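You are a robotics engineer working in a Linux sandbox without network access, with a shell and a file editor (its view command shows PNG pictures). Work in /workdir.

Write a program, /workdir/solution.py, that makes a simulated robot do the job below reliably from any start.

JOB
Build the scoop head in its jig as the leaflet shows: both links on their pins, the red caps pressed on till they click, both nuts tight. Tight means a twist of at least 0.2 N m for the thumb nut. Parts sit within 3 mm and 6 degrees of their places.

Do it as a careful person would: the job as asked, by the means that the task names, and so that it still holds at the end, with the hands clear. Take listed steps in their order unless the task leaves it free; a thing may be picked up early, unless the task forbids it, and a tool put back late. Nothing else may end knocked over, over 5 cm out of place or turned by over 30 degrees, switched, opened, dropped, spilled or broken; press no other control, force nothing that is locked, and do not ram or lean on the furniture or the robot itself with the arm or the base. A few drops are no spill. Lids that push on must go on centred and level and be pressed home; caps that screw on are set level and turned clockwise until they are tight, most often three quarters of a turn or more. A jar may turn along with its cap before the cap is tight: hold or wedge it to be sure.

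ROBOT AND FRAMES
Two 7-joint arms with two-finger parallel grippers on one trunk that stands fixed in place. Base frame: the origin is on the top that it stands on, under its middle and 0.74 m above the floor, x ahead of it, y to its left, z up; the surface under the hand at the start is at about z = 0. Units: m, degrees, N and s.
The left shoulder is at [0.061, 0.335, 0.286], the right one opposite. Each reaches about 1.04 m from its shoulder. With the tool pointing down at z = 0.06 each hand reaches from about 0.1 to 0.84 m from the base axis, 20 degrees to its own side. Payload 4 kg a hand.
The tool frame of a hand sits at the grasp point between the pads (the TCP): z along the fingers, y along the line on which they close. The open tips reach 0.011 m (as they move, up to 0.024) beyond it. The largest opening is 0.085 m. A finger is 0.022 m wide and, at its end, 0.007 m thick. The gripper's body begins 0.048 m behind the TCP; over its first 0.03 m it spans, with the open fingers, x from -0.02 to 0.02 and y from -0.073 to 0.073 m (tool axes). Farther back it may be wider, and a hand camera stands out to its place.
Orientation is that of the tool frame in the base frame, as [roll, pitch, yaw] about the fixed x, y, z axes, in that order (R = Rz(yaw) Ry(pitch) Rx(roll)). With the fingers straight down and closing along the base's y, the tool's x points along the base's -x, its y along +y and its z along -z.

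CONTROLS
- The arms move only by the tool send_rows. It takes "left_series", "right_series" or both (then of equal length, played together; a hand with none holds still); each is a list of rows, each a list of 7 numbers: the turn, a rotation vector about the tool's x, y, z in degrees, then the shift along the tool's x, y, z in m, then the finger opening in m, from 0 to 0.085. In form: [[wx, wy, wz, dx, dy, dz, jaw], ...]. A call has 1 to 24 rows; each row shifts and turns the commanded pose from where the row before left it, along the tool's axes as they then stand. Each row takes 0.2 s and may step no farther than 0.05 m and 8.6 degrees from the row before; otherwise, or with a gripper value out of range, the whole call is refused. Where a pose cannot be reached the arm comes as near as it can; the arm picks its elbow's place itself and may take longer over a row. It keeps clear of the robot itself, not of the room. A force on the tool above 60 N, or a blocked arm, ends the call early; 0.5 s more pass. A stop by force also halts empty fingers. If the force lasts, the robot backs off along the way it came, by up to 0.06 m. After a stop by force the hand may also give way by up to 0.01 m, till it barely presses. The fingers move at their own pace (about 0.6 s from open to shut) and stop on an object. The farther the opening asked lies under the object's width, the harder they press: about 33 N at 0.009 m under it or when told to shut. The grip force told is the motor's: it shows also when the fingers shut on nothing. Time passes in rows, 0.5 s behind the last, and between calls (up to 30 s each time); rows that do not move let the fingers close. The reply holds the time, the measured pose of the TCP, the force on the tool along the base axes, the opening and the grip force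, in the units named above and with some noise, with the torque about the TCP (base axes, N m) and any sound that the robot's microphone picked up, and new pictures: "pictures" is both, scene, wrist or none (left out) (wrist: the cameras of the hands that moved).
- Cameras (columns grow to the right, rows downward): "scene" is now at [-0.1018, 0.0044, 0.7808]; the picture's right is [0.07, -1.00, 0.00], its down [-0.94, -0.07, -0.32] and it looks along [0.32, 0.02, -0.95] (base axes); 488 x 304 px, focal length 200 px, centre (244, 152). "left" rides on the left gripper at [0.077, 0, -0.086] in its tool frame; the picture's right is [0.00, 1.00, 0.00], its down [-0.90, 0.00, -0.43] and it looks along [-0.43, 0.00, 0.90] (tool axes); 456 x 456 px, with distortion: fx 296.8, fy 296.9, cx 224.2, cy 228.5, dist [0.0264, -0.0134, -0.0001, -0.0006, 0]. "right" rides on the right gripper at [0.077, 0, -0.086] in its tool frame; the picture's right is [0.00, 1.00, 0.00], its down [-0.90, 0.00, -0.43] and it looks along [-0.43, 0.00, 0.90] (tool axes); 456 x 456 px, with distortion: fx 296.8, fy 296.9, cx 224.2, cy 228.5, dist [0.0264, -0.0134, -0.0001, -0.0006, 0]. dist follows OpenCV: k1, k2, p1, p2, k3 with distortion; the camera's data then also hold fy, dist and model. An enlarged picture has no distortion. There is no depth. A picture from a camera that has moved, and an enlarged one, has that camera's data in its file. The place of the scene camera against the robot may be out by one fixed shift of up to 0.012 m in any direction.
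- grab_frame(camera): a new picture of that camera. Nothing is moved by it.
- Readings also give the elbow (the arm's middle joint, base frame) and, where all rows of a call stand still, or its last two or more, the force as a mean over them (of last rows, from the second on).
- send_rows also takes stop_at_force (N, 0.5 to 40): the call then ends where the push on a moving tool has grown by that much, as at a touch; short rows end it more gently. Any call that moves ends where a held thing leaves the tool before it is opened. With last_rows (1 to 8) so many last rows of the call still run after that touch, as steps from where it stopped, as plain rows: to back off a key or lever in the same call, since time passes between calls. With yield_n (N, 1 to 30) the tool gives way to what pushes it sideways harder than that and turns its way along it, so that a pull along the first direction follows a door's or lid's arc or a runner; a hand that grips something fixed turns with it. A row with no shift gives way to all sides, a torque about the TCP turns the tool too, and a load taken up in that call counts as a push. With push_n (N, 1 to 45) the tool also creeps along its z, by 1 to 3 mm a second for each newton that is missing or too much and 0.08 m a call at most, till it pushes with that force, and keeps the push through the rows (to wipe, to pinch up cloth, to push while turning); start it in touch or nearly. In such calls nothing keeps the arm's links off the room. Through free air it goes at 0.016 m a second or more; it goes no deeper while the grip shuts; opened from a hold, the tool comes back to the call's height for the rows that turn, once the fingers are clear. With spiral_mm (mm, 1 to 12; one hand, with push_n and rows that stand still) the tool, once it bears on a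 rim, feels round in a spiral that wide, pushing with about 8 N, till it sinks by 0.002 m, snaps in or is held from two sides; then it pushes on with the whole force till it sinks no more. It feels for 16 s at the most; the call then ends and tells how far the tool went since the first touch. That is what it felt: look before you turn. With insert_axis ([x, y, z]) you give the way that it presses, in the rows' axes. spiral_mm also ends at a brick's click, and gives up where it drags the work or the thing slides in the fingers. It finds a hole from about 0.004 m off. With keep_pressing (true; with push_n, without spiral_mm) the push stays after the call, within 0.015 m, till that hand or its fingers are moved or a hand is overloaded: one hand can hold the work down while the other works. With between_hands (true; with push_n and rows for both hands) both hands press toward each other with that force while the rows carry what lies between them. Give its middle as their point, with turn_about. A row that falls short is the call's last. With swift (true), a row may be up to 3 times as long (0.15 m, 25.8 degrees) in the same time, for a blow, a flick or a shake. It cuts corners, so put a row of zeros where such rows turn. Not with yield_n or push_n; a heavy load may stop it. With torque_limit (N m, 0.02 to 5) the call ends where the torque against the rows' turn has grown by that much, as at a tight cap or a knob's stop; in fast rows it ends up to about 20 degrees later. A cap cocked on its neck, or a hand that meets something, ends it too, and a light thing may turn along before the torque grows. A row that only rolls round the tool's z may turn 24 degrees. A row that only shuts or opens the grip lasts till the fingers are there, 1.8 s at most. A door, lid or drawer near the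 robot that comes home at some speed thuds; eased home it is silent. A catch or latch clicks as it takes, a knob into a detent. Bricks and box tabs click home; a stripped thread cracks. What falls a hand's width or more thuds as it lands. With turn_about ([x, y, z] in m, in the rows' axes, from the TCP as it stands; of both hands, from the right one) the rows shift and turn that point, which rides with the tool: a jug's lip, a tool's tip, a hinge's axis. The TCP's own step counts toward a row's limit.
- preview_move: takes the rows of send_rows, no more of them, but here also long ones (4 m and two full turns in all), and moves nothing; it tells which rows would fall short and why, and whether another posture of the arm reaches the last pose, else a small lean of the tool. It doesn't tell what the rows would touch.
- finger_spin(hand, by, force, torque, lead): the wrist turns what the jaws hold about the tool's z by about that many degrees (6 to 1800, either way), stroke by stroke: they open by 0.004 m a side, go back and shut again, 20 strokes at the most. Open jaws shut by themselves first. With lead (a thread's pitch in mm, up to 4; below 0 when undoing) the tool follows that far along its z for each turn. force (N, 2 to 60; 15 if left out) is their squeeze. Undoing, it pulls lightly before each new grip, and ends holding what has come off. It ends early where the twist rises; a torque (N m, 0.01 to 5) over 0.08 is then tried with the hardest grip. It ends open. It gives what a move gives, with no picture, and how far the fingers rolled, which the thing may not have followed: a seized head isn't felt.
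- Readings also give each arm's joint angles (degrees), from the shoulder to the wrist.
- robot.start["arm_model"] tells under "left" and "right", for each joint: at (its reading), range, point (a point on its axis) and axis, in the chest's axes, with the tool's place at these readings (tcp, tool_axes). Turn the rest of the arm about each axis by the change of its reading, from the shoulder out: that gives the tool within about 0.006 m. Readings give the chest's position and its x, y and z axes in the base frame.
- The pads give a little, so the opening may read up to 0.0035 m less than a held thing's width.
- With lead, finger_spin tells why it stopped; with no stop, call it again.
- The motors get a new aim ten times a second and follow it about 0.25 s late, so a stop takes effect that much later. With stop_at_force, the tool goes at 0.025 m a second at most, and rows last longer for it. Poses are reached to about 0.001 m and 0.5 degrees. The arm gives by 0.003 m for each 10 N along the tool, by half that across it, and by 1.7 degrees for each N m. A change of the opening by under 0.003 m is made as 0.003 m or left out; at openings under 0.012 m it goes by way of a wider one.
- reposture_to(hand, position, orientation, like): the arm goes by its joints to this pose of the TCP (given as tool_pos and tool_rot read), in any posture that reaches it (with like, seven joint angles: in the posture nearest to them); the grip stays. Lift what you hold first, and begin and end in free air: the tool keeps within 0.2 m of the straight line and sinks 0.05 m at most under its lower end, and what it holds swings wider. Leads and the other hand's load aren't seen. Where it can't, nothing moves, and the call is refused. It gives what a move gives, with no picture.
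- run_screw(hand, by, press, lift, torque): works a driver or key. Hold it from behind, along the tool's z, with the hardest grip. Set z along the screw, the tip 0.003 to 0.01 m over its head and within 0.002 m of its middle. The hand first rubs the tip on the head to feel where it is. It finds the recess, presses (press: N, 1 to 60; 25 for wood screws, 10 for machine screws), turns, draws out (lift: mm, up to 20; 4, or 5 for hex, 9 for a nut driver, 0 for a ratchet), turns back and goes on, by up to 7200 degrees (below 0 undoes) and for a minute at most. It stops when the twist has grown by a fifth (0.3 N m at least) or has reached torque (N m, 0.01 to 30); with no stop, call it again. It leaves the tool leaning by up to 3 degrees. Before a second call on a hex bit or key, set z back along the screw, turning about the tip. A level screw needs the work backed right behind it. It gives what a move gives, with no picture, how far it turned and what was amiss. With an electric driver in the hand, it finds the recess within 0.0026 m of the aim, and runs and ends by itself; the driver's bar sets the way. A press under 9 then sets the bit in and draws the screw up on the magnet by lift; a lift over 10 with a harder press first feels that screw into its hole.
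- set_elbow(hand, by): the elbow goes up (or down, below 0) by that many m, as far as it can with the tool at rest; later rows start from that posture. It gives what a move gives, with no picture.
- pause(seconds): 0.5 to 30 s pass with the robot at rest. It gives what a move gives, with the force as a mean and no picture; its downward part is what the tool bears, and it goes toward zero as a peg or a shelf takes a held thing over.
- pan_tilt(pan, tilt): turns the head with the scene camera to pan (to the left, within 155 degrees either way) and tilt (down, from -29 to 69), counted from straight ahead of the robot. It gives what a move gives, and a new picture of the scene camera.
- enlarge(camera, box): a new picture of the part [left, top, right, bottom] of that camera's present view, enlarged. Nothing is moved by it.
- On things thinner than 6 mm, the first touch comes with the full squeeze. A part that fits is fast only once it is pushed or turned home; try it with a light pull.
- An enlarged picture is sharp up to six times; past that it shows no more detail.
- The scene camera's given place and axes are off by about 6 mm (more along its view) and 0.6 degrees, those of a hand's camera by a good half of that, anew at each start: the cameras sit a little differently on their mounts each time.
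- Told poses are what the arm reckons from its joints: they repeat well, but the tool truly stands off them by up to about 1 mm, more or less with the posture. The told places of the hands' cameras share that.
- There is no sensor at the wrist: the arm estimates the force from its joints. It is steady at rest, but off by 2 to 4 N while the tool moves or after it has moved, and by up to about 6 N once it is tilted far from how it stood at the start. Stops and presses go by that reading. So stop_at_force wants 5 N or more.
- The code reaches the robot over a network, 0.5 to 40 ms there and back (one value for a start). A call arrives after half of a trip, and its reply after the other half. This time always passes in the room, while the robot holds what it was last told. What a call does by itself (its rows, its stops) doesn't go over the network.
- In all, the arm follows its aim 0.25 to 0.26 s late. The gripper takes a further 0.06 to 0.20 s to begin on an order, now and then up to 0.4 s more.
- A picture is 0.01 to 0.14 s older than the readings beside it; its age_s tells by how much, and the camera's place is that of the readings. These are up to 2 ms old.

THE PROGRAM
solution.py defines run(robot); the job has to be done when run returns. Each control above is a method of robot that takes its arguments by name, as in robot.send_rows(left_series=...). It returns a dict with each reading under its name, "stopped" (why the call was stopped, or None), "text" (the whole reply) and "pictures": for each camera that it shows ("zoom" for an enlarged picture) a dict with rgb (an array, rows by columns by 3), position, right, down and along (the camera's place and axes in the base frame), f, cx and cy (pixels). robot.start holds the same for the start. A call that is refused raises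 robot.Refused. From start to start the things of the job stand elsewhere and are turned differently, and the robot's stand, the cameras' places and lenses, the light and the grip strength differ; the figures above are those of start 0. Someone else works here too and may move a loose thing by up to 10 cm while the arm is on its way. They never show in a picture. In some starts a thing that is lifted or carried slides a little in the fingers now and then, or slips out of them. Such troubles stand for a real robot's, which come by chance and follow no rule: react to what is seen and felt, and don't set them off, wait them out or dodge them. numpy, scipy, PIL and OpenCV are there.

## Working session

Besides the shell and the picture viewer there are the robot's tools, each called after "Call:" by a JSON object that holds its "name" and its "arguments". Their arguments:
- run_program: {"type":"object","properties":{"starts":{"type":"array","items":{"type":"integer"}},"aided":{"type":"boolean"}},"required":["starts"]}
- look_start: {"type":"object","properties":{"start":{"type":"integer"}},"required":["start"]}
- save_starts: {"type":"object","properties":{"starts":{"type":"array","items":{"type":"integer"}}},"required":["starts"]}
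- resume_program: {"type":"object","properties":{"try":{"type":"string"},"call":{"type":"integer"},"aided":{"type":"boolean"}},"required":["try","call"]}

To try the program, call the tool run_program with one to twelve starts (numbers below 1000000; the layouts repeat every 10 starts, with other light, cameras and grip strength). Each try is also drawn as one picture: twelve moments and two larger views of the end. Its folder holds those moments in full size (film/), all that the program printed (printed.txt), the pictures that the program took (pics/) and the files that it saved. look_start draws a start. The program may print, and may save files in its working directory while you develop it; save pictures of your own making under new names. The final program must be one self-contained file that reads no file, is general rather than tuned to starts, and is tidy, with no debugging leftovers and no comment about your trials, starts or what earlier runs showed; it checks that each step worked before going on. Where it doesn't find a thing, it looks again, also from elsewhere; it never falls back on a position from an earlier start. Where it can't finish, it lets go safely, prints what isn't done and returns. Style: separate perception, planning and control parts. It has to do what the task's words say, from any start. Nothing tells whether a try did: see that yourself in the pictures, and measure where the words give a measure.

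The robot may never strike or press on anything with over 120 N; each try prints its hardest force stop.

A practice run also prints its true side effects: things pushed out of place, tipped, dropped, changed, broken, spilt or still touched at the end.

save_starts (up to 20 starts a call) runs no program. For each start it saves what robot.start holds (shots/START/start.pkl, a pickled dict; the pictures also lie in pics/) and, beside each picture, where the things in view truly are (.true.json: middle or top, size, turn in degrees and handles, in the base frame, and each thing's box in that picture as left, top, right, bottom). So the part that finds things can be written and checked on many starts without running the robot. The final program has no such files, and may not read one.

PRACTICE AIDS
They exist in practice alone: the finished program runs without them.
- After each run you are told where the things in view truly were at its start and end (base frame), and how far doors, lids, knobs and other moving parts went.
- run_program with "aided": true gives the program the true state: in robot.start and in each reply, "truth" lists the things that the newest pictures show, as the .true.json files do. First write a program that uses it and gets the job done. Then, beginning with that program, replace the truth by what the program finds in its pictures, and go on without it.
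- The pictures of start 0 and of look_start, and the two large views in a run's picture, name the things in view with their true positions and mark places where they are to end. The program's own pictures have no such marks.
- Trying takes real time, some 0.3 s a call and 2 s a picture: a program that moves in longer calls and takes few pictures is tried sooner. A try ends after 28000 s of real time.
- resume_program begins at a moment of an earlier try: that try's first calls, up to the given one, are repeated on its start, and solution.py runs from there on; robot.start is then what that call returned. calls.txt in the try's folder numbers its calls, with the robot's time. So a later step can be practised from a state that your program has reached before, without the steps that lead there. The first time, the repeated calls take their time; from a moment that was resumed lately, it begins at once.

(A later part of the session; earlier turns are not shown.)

View /workdir/pics/a.png

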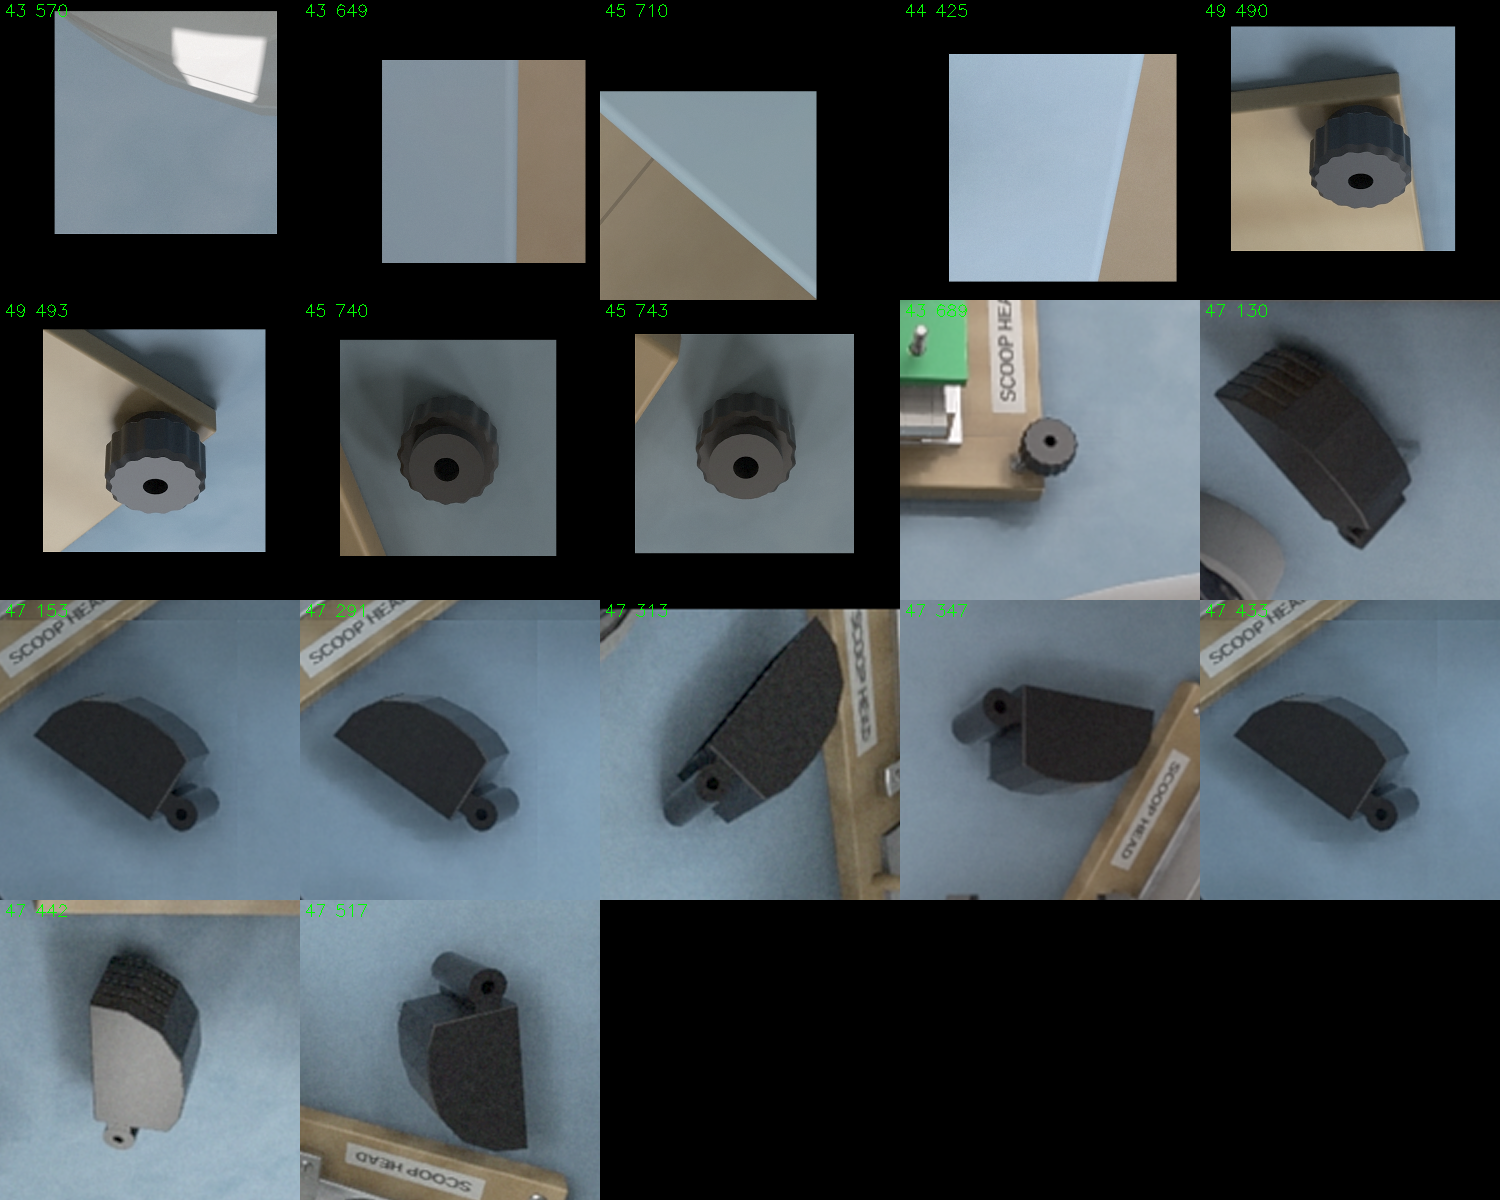

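```bash
cd /workdir; wc -l src/*.py; cat src/10_geometry.py src/20_models.py
```

```text
   184 src/10_geometry.py
   378 src/20_models.py
   557 src/30_perception.py
    80 src/40_kinematics.py
   388 src/50_planning.py
   243 src/60_control.py
   508 src/70_job.py
  2338 total
"""Builds the scoop head in its jig.

Lengths are in millimetres and angles in degrees; a pose is a 4 x 4 matrix.
The file has five parts: geometry, the models of things, perception, planning
and control. The job itself, in the leaflet's order, comes last.
"""
import itertools
import math
import re
from contextlib import suppress
from dataclasses import dataclass, replace
from functools import cached_property, lru_cache

import cv2
import numpy as np
from scipy.optimize import least_squares
from scipy.spatial import cKDTree
from scipy.spatial.transform import Rotation


# =============================================================================
# Geometry
# =============================================================================

def shift(x=0.0, y=0.0, z=0.0):
    pose = np.eye(4)
    pose[:3, 3] = x, y, z
    return pose


def turn(axis, degrees):
    """A turn about the x (0), y (1) or z (2) axis."""
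    c, s = math.cos(math.radians(degrees)), math.sin(math.radians(degrees))
    i, j = (axis + 1) % 3, (axis + 2) % 3
    pose = np.eye(4)
    pose[i, i], pose[i, j], pose[j, i], pose[j, j] = c, -s, s, c
    return pose


def flat(x=0.0, y=0.0, z=0.0, yaw=0.0):
    return shift(x, y, z) @ turn(2, yaw)


def inv(pose):
    back = np.eye(4)
    back[:3, :3] = pose[:3, :3].T
    back[:3, 3] = -pose[:3, :3].T @ pose[:3, 3]
    return back


def carry(pose, points):
    return np.asarray(points, float) @ pose[:3, :3].T + pose[:3, 3]


def from_step(step):
    """The pose of a six-vector: a shift, then a rotation vector in degrees."""
    pose = shift(*step[:3])
    pose[:3, :3] = cv2.Rodrigues(np.radians(np.asarray(step[3:], float)))[0]
    return pose


def to_step(pose):
    return np.r_[pose[:3, 3], Rotation.from_matrix(pose[:3, :3]).as_rotvec(degrees=True)]


def yaw_of(pose):
    return math.degrees(math.atan2(pose[1, 0], pose[0, 0]))


def lean_of(pose):
    """How far the pose's z axis is from pointing up."""
    return math.degrees(math.acos(np.clip(pose[2, 2], -1, 1)))


def apart(a, b):
    """The level distance between two poses."""
    return float(np.hypot(*(a[:2, 3] - b[:2, 3])))


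def raised(pose, by):
    return shift(z=by) @ pose


def wrap(degrees):
    return (degrees + 180.0) % 360.0 - 180.0


def rectangle(x0, x1, y0, y1):
    return np.array([(x0, y0), (x1, y0), (x1, y1), (x0, y1)], float)


def circle(x, y, radius, count=16):
    angles = np.arange(count) * 2 * np.pi / count
    return np.c_[x + radius * np.cos(angles), y + radius * np.sin(angles)]


def at_height(outline, z):
    return np.c_[outline, np.full(len(outline), float(z))]


class Solids:
    """A union of prisms, each a list of planes with outward normals: its walls, then its two ends."""

    def __init__(self, pieces=()):
        self.pieces = list(pieces)

    @staticmethod
    def prism(outline, bottom, top):
        outline = np.asarray(outline, float)
        sides = np.roll(outline, -1, 0) - outline
        normals = np.c_[sides[:, 1], -sides[:, 0]] / np.hypot(*sides.T)[:, None]
        normals *= np.sign(normals[0] @ (outline[0] - outline.mean(0)))
        walls = np.c_[at_height(normals, 0), -(normals * outline).sum(1)]
        return Solids([np.r_[walls, [(0, 0, 1, -top), (0, 0, -1, bottom)]]])

    def __add__(self, other):
        return Solids(self.pieces + other.pieces)

    def moved(self, pose):
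        back = inv(pose)
        return Solids(piece @ back for piece in self.pieces)

    def grown(self, by):
        return Solids(piece - (0, 0, 0, by) for piece in self.pieces)

    @cached_property
    def _stack(self):
        starts = np.cumsum([0] + [len(piece) for piece in self.pieces[:-1]])
        return np.concatenate(self.pieces).astype(np.float32), starts

    def _heights(self, points):
        planes = self._stack[0]
        return planes[:, :3] @ np.asarray(points, np.float32).T + planes[:, 3:]

    def gaps(self, points):
        """About the distance from each piece (rows) to each point; below 0 inside."""
        starts = self._stack[1]
        ends = starts + [len(piece) - 2 for piece in self.pieces]
        both = np.maximum.reduceat(self._heights(points), np.c_[starts, ends].ravel())
        walls, lids = both[::2], both[1::2]
        return np.where((walls > 0) & (lids > 0), np.hypot(walls, lids), np.maximum(walls, lids))

    def distance(self, points):
        return self.gaps(points).min(0) if self.pieces else np.full(len(points), np.inf)

    def hide(self, eye, points):
        """Which points a piece hides from the eye."""
        if not self.pieces or not len(points):
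            return np.zeros(len(points), bool)
        start = self._heights(points)
        slope = self._heights([eye]) - start
        cross = -start / np.where(slope == 0, 1e-9, slope)
        enter = np.maximum.reduceat(np.where(slope < 0, cross, 0), self._stack[1])
        leave = np.minimum.reduceat(np.where(slope >= 0, cross, 1), self._stack[1])
        return (np.maximum(enter, 0) < np.minimum(leave, 1)).any(0)


def beads(start, end, radius, count=None):
    """Balls (x, y, z, radius) strung along a line."""
    count = count or int(math.dist(start, end) / radius) + 2
    return np.c_[np.linspace(start, end, count), np.full(count, float(radius))]


def carry_balls(pose, balls):
    return np.c_[carry(pose, balls[:, :3]), balls[:, 3]]


def ball_gap(these, those):
    """The least distance between two sets of balls."""
    a, b = these[:, :3], those[:, :3]
    squares = (a * a).sum(1)[:, None] + (b * b).sum(1) - 2 * a @ b.T
    return float((np.sqrt(np.maximum(squares, 0)) - these[:, 3:] - those[:, 3]).min())


def balls_hide(balls, eye, points):
    """Which points a ball hides from the eye."""
    if not len(balls) or not len(points):
        return np.zeros(len(points), bool)
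    rays, centres = points - eye, balls[:, :3] - eye
    lengths = np.linalg.norm(rays, axis=1)[:, None]
    along = rays @ centres.T / lengths
    nearest = np.clip(along, 0, lengths)
    squares = (centres ** 2).sum(1) - 2 * along * nearest + nearest ** 2
    return (squares < balls[:, 3] ** 2).any(1)
# =============================================================================
# Models of the things and of the robot
# =============================================================================

(BLUE, WOOD, NEUTRAL, PALE, DARK, RED, ORANGE, YELLOW, GREEN, NOT_BLUE, NOT_GREEN,
 BLOCKED) = (1 << bit for bit in range(12))


ACROSS, ALL_ROUND = (0, 180), tuple(range(0, 360, 30))


@dataclass(frozen=True)
class Grip:
    """Where a part can be held."""
    spots: list             # x and y on the part, the best first
    top: float              # height of the part there
    depth: float            # how far the fingertips reach down from that
    width: float
    yaws: tuple = ACROSS    # at 0 the fingers close along the part's y axis


class Shape:
    """A rigid thing: its solid pieces, the edges it shows and its colours.

    Its frame lies on its underside with z up. `symmetry` is the least turn
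    about z that leaves it the same, or 0 for a round thing. It is put into
    the jig by `grip`; the spare grips only serve to move it on the table.
    """

    def __init__(self, name, paint, grain, anchor, symmetry=360, grip=None, spare_grips=()):
        self.name, self.paint, self.grain, self.roughness = name, paint, grain, 0.12
        self.anchor, self.symmetry = np.array(anchor, float), symmetry
        self.grip, self.spare_grips = grip, spare_grips
        self.solids = Solids()
        self.corners = np.empty((0, 3))
        self.marks, self.mark_paints = np.empty((0, 3)), np.empty(0, int)
        self.edges = np.empty((0, 7))    # point, direction, weight
        self.rods, self.domes = [], []

    def __repr__(self):
        return self.name

    def block(self, outline, bottom, top):
        self.solids += Solids.prism(outline, bottom, top)
        self.corners = np.r_[self.corners, at_height(outline, bottom), at_height(outline, top)]

    def mark(self, points, paint=None):
        """Points at which a picture should show a colour."""
        self.marks = np.r_[self.marks, points]
        self.mark_paints = np.r_[self.mark_paints, np.full(len(points), paint or self.paint)]

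    def patch(self, x0, x1, y0, y1, z, columns, rows, paint=None):
        grid = itertools.product(np.linspace(x0, x1, columns), np.linspace(y0, y1, rows), [z])
        self.mark(np.array(list(grid)), paint)

    def line(self, start, end, weight=1.0):
        self.edges = np.r_[self.edges, edge_samples(start, end, self.grain / 2, weight)]

    def rim(self, outline, z, weight=1.0, closed=True):
        points = at_height(outline, z)
        for start, end in list(zip(points, np.roll(points, -1, 0)))[:None if closed else -1]:
            self.line(start, end, weight)

    def arc(self, x, y, radius, z, weight=1.0, first=0, last=360):
        count = max(10, int(radius * math.radians(last - first) / self.grain * 2))
        angles = np.radians(first + (np.arange(count) + 0.5) / count * (last - first))
        c, s, one = np.cos(angles), np.sin(angles), np.ones(count)
        samples = np.c_[x + radius * c, y + radius * s, z * one, -s, c, 0 * one, weight * one]
        self.edges = np.r_[self.edges, samples]

    def rod(self, x, y, radius, bottom, top, weight=1.0, bevel=0.0):
        """An upright cylinder, whose outline depends on the eye."""
        self.block(circle(x, y, radius), bottom, top)
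        self.rods.append((x, y, radius, bottom, top - bevel, weight))

    def pin(self, x, y, bottom, top):
        self.rod(x, y, 2.97, bottom, top, 0.7, bevel=2)
        self.arc(x, y, 2, top)

    def dome(self, radius, bottom, top, weight=1.0):
        """The top slice of a ball about the z axis, whose outline depends on the eye."""
        ball = (radius ** 2 + (top - bottom) ** 2) / (2 * (top - bottom))
        self.block(circle(0, 0, 0.62 * radius), bottom, (bottom + top) / 2)
        self.corners = np.r_[self.corners, [(0, 0, top)]]
        self.domes.append((np.array([0, 0, top - ball]), ball, bottom, weight))

    def edges_from(self, eye):
        found = [self.edges]
        for middle, radius, bottom, weight in self.domes:
            across, ring = np.linalg.svd((eye - middle)[None])[2][1:], circle(0, 0, 1, 60)
            points = middle + radius * ring @ across
            samples = np.c_[points, ring[:, ::-1] * (-1, 1) @ across, np.full(len(ring), weight)]
            found.append(samples[points[:, 2] > bottom + 0.3])
        for x, y, radius, bottom, top, weight in self.rods:
            distance = math.hypot(eye[0] - x, eye[1] - y)
            if distance > 1.5 * radius:
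                for side in (1, -1):
                    angle = math.atan2(eye[1] - y, eye[0] - x) + side * math.acos(radius / distance)
                    foot = x + radius * math.cos(angle), y + radius * math.sin(angle)
                    found.append(edge_samples((*foot, bottom), (*foot, top), self.grain / 2, weight))
        return np.concatenate(found)

    @cached_property
    def centre(self):
        return (self.corners.min(0) + self.corners.max(0)) / 2

    @cached_property
    def radius(self):
        return float(np.linalg.norm(self.corners - self.centre, axis=1).max())

    @cached_property
    def height(self):
        return float(self.corners[:, 2].max())

    @cached_property
    def balls(self):
        """Small balls that stand in for the thing while it is carried."""
        points = np.r_[self.marks, self.corners[::2]]
        return np.c_[points, np.zeros(len(points))]


def edge_samples(start, end, spacing, weight):
    start, end = np.asarray(start, float), np.asarray(end, float)
    length = np.linalg.norm(end - start)
    count = max(2, round(length / spacing))
    points = start + np.outer((np.arange(count) + 1) / (count + 1), end - start)
    return np.c_[points, np.tile(np.r_[(end - start) / length, weight], (count, 1))]


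PIVOT_Y, PIVOT_TOP = 14.0, 78.0
STUD_XS, STUD_TOP = (-75.0, -125.0), 97.0
PLATE_TOP, BLOCK_TOP, LINK_LEVEL, CAP_LEVEL, COVER_LEVEL, NUT_LEVEL = 21.3, 52.0, 61.0, 69.0, 71.0, 79.0
JAW_PIN, JAW_PIN_TOP = (21.0, 22.0), 57.5
SLIDER_PIN_Y, SLIDER_PIN_TOP, SLIDER_X = 12.0, 17.6, -45.0
LINK_SPAN, NUT_PITCH = 70.25, 1.0


def make_jig():
    """The origin lies between the pivots; x runs from the studs to the pad."""
    shape = Shape("jig", WOOD, 10, (-30, 0, 15.6))
    board = rectangle(-164.5, 104.4, -65.6, 65.6)
    shape.block(board, 0, 15.6)
    shape.rim(board, 15.6, 0.7)
    shape.rim(rectangle(-125.3, -45, -58.3, -42), 15.7, 3)
    boxes = [(13.8, 95, -45.9, 45.9, 15.6, PLATE_TOP), (-152, 12.9, -26, 26, 15.6, PLATE_TOP),
             (-143.5, -32.6, -19.9, 19.9, PLATE_TOP, BLOCK_TOP),
             (-31, -13.3, 26, 46, 15.6, 24), (-31, -13.3, -46, -26, 15.6, 24)]
    for *sides, bottom, top in boxes:
        shape.block(rectangle(*sides), bottom, top)
        shape.rim(rectangle(*sides), top)
    for side in (1, -1):
        shape.pin(0, side * PIVOT_Y, PLATE_TOP, PIVOT_TOP)
        shape.rod(42, side * 52.5, 5, 15.6, 37.8, 0.5, bevel=2)
        shape.patch(-145, 85, side * 62, side * 62, 15.6, 12, 1)
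    for x in STUD_XS:
        shape.pin(x, 0, BLOCK_TOP, STUD_TOP)
    shape.patch(-160, 101, -45, 45, 15.6, 2, 6)
    shape.patch(22, 88, -38, 38, PLATE_TOP, 5, 5, NEUTRAL)
    shape.patch(-135, 0, -12, 12, BLOCK_TOP, 6, 2, NEUTRAL)
    return shape


def make_jaw(side):
    """The jaw for the pivot on that side; the origin is the middle of its hub."""
    top, pin = 39.6, (JAW_PIN[0], side * JAW_PIN[1])
    shape = Shape("left jaw" if side > 0 else "right jaw", DARK | NEUTRAL, 6, (57.2, side * 1.4, top),
                  grip=Grip([(-3, 0), (-5, 0)], top, 11.0, 18.0),
                  spare_grips=[Grip([pin], JAW_PIN_TOP, 15.5, 6.0, ALL_ROUND)])
    mirror = np.array([1, side])
    body = mirror * np.array([(91.5, -13.4), (88.7, 3.7), (78.8, 18.6), (62, 28.6), (42.2, 31.6),
                              (24.1, 30.6), (12, 25.5), (12, -13.4)])
    shape.block(body, 0, top)
    shape.rim(body[:7], top, closed=False)
    shape.rim(body[:7], 0, 0.3, closed=False)
    shape.rim(mirror * rectangle(39.9, 74.5, -9.37, 12.15), top + 0.05, 3)
    shape.block(rectangle(6, 12, -6, 6), 0, top)
    shape.rod(0, 0, 9, 0, top)
    shape.arc(0, 0, 9, top, 1.5, 50, 310)
    shape.arc(0, 0, 3.2, top, 0.7)
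    shape.pin(*pin, top, JAW_PIN_TOP)
    shape.patch(42.5, 72, side * -7, side * 9.5, top, 6, 4, YELLOW)
    inside = body * 0.9 + 0.1 * body.mean(0)
    inside = np.r_[inside, (inside + np.roll(inside, 1, 0)) / 2, circle(0, 0, 6.5, 8)]
    shape.mark(at_height(inside, top))
    shape.mark(at_height(inside[::2], 4), shape.paint | YELLOW)
    return shape


def make_bush():
    shape = Shape("bush", YELLOW, 2, (0, 0, 11), 0, Grip([(0, 0)], 19.0, 14.0, 12.0))
    shape.rod(0, 0, 6, 0, 19)
    shape.arc(0, 0, 6, 19)
    shape.arc(0, 0, 3.2, 19)
    shape.arc(0, 0, 3.2, 0)
    shape.arc(0, 0, 6, 0, 0.3)
    shape.mark(at_height(circle(0, 0, 4.7, 12), 19))
    for z in (3, 10):
        shape.mark(at_height(circle(0, 0, 4.5, 8), z), YELLOW | DARK)
    return shape


def make_slider():
    """The origin lies between the two pins."""
    top = 9.0
    shape = Shape("slider", PALE, 4, (-48, 0, top), grip=Grip([(-50, 0), (-35, 0), (-70, 0)], top, 7.0, 26.2),
                  spare_grips=[Grip([(-98, 0)], top, 7.0, 26.2), Grip([(0, 0)], top, 7.0, 38.2),
                               Grip([(0, SLIDER_PIN_Y), (0, -SLIDER_PIN_Y)], SLIDER_PIN_TOP, 7.5, 6.0, ALL_ROUND)])
    outline = [(9, -19.1), (9, 19.1), (-9, 19.1), (-9, 13.1), (-111, 13.1), (-111, -13.1),
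               (-9, -13.1), (-9, -19.1)]
    shape.rim(outline, top)
    shape.rim(outline, 0, 0.3)
    shape.block(rectangle(-9, 9, -19.1, 19.1), 0, top)
    for x0, x1 in ((-12.75, -9), (-62.8, -36.8), (-111, -86.9)):
        shape.block(rectangle(x0, x1, -6.3, 6.3), 0, top)
    for x0, x1 in ((-36.8, -12.75), (-86.9, -62.8)):
        shape.rim(rectangle(x0, x1, -6.3, 6.3), top)
        shape.patch(x0 + 7, x1 - 7, 0, 0, top / 2, 3, 1, BLUE | DARK | WOOD | GREEN)
    for side in (1, -1):
        shape.block(rectangle(-111, -9, side * 6.3, side * 13.1), 0, top)
        shape.pin(0, side * SLIDER_PIN_Y, top, SLIDER_PIN_TOP)
    shape.patch(-108, -12, -10, 10, top, 12, 2)
    shape.patch(-6, 6, -17, 17, top, 3, 2)
    shape.patch(-6, 6, -16, 16, top, 2, 2)
    shape.patch(-105, 5, 0, 0, top, 3, 1)
    return shape


def make_link():
    top, half = 8.0, LINK_SPAN / 2
    shape = Shape("link", ORANGE, 3, (0, 0, top), 180, Grip([(-11, 0)], top, 6.4, 11.4),
                  [Grip([(half, 0)], top, 6.4, 13.6, ALL_ROUND)])
    shape.block(rectangle(4 - half, half - 4, -5.7, 5.7), 0, top)
    for side in (1, -1):
        shape.line((5 - half, side * 5.7, top), (half - 5, side * 5.7, top))
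        shape.line((5 - half, side * 5.7, 0), (half - 5, side * 5.7, 0), 0.3)
        shape.block(circle(side * half, 0, 6.8), 0, top)
        shape.arc(side * half, 0, 6.8, top, 1.5, -20 - 90 * side, 200 - 90 * side)
        shape.arc(side * half, 0, 3.3, top, 1.5)
        shape.mark(at_height(circle(side * half, 0, 5, 6), top))
    shape.patch(7 - half, half - 7, -3.8, 3.8, top, 10, 2)
    return shape


def make_cap():
    shape = Shape("cap", RED, 2, (0, 0, 8), 0, Grip([(0, 0)], 14.5, 11.5, 14.0))
    shape.rod(0, 0, 7, 0, 12)
    shape.dome(7, 12, 15.2, 2)
    shape.arc(0, 0, 7, 12)
    shape.arc(0, 0, 7, 0, 0.5)
    shape.arc(0, 0, 3.1, 0, 1.5)
    for z in (2, 7, 12):
        shape.mark(at_height(circle(0, 0, 5, 8), z))
    return shape


def make_cover():
    """The origin lies between the two holes for the pivots."""
    top = 8.0
    shape = Shape("cover", GREEN, 6, (-66, 0, top), grip=Grip([(-66, 0), (-85, 0), (-100, 0)], top, 6.4, 45.8),
                  spare_grips=[Grip([(-40, 0), (-120, 0), (-12, 0)], top, 6.4, 45.8)])
    outline = rectangle(-140, 7.9, -22.9, 22.9)
    shape.block(outline, 0, top)
    shape.rim(outline, top)
    shape.rim(outline, 0, 0.3)
    for x, y in [(0, PIVOT_Y), (0, -PIVOT_Y)] + [(x, 0) for x in STUD_XS]:
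        shape.arc(x, y, 3.6, top, 2)
    shape.patch(-137, 5, -20, 20, top, 12, 2)
    shape.patch(-137, 5, -7, 7, top, 5, 2)
    return shape


def make_nut():
    shape = Shape("nut", DARK, 3, (0, 0, 13), 0, Grip([(0, 0)], 18.0, 12.0, 26.5))
    shape.roughness = 0.25
    shape.rod(0, 0, 9, 0, 6, 0.5)
    shape.rod(0, 0, 13, 6, 17, 0.7)
    shape.block(circle(0, 0, 11.7), 17, 18)
    for radius, z, weight in ((11.7, 18, 1), (3.25, 18, 2), (13, 6, 0.7), (9, 0, 0.3), (3.25, 0, 2)):
        shape.arc(0, 0, radius, z, weight)
    shape.mark(at_height(circle(0, 0, 7, 8), 17))
    for z in (9, 17):
        shape.mark(at_height(circle(0, 0, 11, 12), z))
    return shape


def make_board():
    """The small wooden board that a link lies on."""
    shape = Shape("board", WOOD, 10, (0, 0, 8), 180)
    outline = rectangle(-65, 65, -85, 85)
    shape.block(outline, 0, 8)
    shape.rim(outline, 8)
    shape.patch(-60, 60, -80, 80, 8, 7, 9, WOOD | ORANGE)
    return shape


def make_leaflet():
    """A sheet that leans back along its y axis, with its stand under it."""
    shape = Shape("leaflet", NOT_BLUE, 20, (0, 0, 132))
    profile = [(-96.5, 0), (100, 0), (58, 267), (48, 267)]
    shape.solids = Solids.prism(profile, -210, 210).moved(turn(2, 90) @ turn(0, 90))
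    shape.corners = np.array([(x, y, z) for x in (-210, 210) for y, z in profile], float)
    sheet = np.array([(-210, -96.5, 2), (210, -96.5, 2), (210, 48, 265), (-210, 48, 265)])
    for start, end in zip(sheet, np.roll(sheet, -1, 0)):
        shape.line(start, end)
    for up in (0.03, 0.12, 0.25, 0.4, 0.6):
        y, z = 144.5 * up - 96.5, 265 * up
        shape.patch(-200, 200, y, y, z, 9, 1)
        shape.patch(-222, 222, y, y, z, 2, 1, BLUE)
    shape.patch(-200, 200, -108, -108, 0, 12, 1, BLUE)
    return shape


JIG, BOARD, LEAFLET = make_jig(), make_board(), make_leaflet()
JAWS = {1: make_jaw(1), -1: make_jaw(-1)}
BUSH, SLIDER, LINK, CAP, COVER, NUT = make_bush(), make_slider(), make_link(), make_cap(), make_cover(), make_nut()
PARTS_LIST = {JAWS[1]: 1, JAWS[-1]: 1, BUSH: 2, SLIDER: 1, LINK: 2, CAP: 2, COVER: 1, NUT: 2}


@dataclass(eq=False)
class Thing:
    shape: Shape
    pose: np.ndarray

    @property
    def solids(self):
        return self.shape.solids.moved(self.pose)

    @property
    def centre(self):
        return carry(self.pose, self.shape.centre)

    @property
    def toppled(self):
        return not self.shape.symmetry and lean_of(self.pose) > 8


def tipped(shape, rotation):
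    """The pose of a part that lies on the table, turned like that."""
    return raised(rotation, -carry(rotation, shape.corners)[:, 2].min())


def solids_of(things):
    return sum((thing.solids for thing in things), Solids())


# The camera mast and its foot, in the base frame.
MAST = np.r_[beads((-5, 0, 106), (-165, 0, 740), 21), beads((0, 0, 10), (0, 0, 60), 49),
             beads((-90, 14, 106), (57, 14, 106), 18), beads((-90, -14, 106), (57, -14, 106), 18),
             [(-79, 0, 104, 38)]]
HEAD = np.array([(-140.0, 0, 780, 80)])

UPPER_ARM, FOREARM, WRIST_TO_TCP = 420.8, 314.3, 309.4
PAD_HALF_WIDTH, WIDEST_OPENING = 11.0, 85.0


def tip_reach(opening):
    """How far the fingertips stand beyond the TCP; they swing on short links."""
    return math.sqrt(57.5 ** 2 - (opening / 2 - 5.5) ** 2) - 33.1


@lru_cache
def finger_balls(opening):
    half, tip = opening / 2, tip_reach(opening)
    pad = [(x, half + 3.6, tip - z, 3.6) for x in (-7.4, -2.5, 2.5, 7.4) for z in (3.6, 8.5, 13.5)]
    pad += [(x, half + 10, tip - z, 3.6) for x in (-4, 0, 4) for z in (8, 13.5)]
    pad += [(x, half + 6.8, tip - z, 6.8) for x in (-4.5, 4.5) for z in (19, 25, 31)]
    pad += [(x, half + y, tip, 0) for x in (-PAD_HALF_WIDTH, 0, PAD_HALF_WIDTH) for y in (0, 7)]
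    knuckle = 55 + opening / 12, -63 - opening / 3.5
    links = [beads((x, *a), (x, *b), 9) for x in (-7, 7) for a, b in
             (((half + 9, tip - 38), (half + 24, tip - 51)), ((half + 24, tip - 51), knuckle))]
    links += [beads((x, half + 7, tip - 45), (x, 13, -77), 9) for x in (-11, 11)]
    finger = np.concatenate([pad] + links)
    return np.r_[finger, finger * (1, -1, 1, 1)]


# The palm, the camera with its bracket and the wrist, in the tool frame.
PALM = np.r_[beads((0, -22, -70), (0, 22, -70), 22), beads((0, 0, -100), (0, 0, -WRIST_TO_TCP), 45),
             beads((50, 0, -135), (85, 0, -108), 26)]
```

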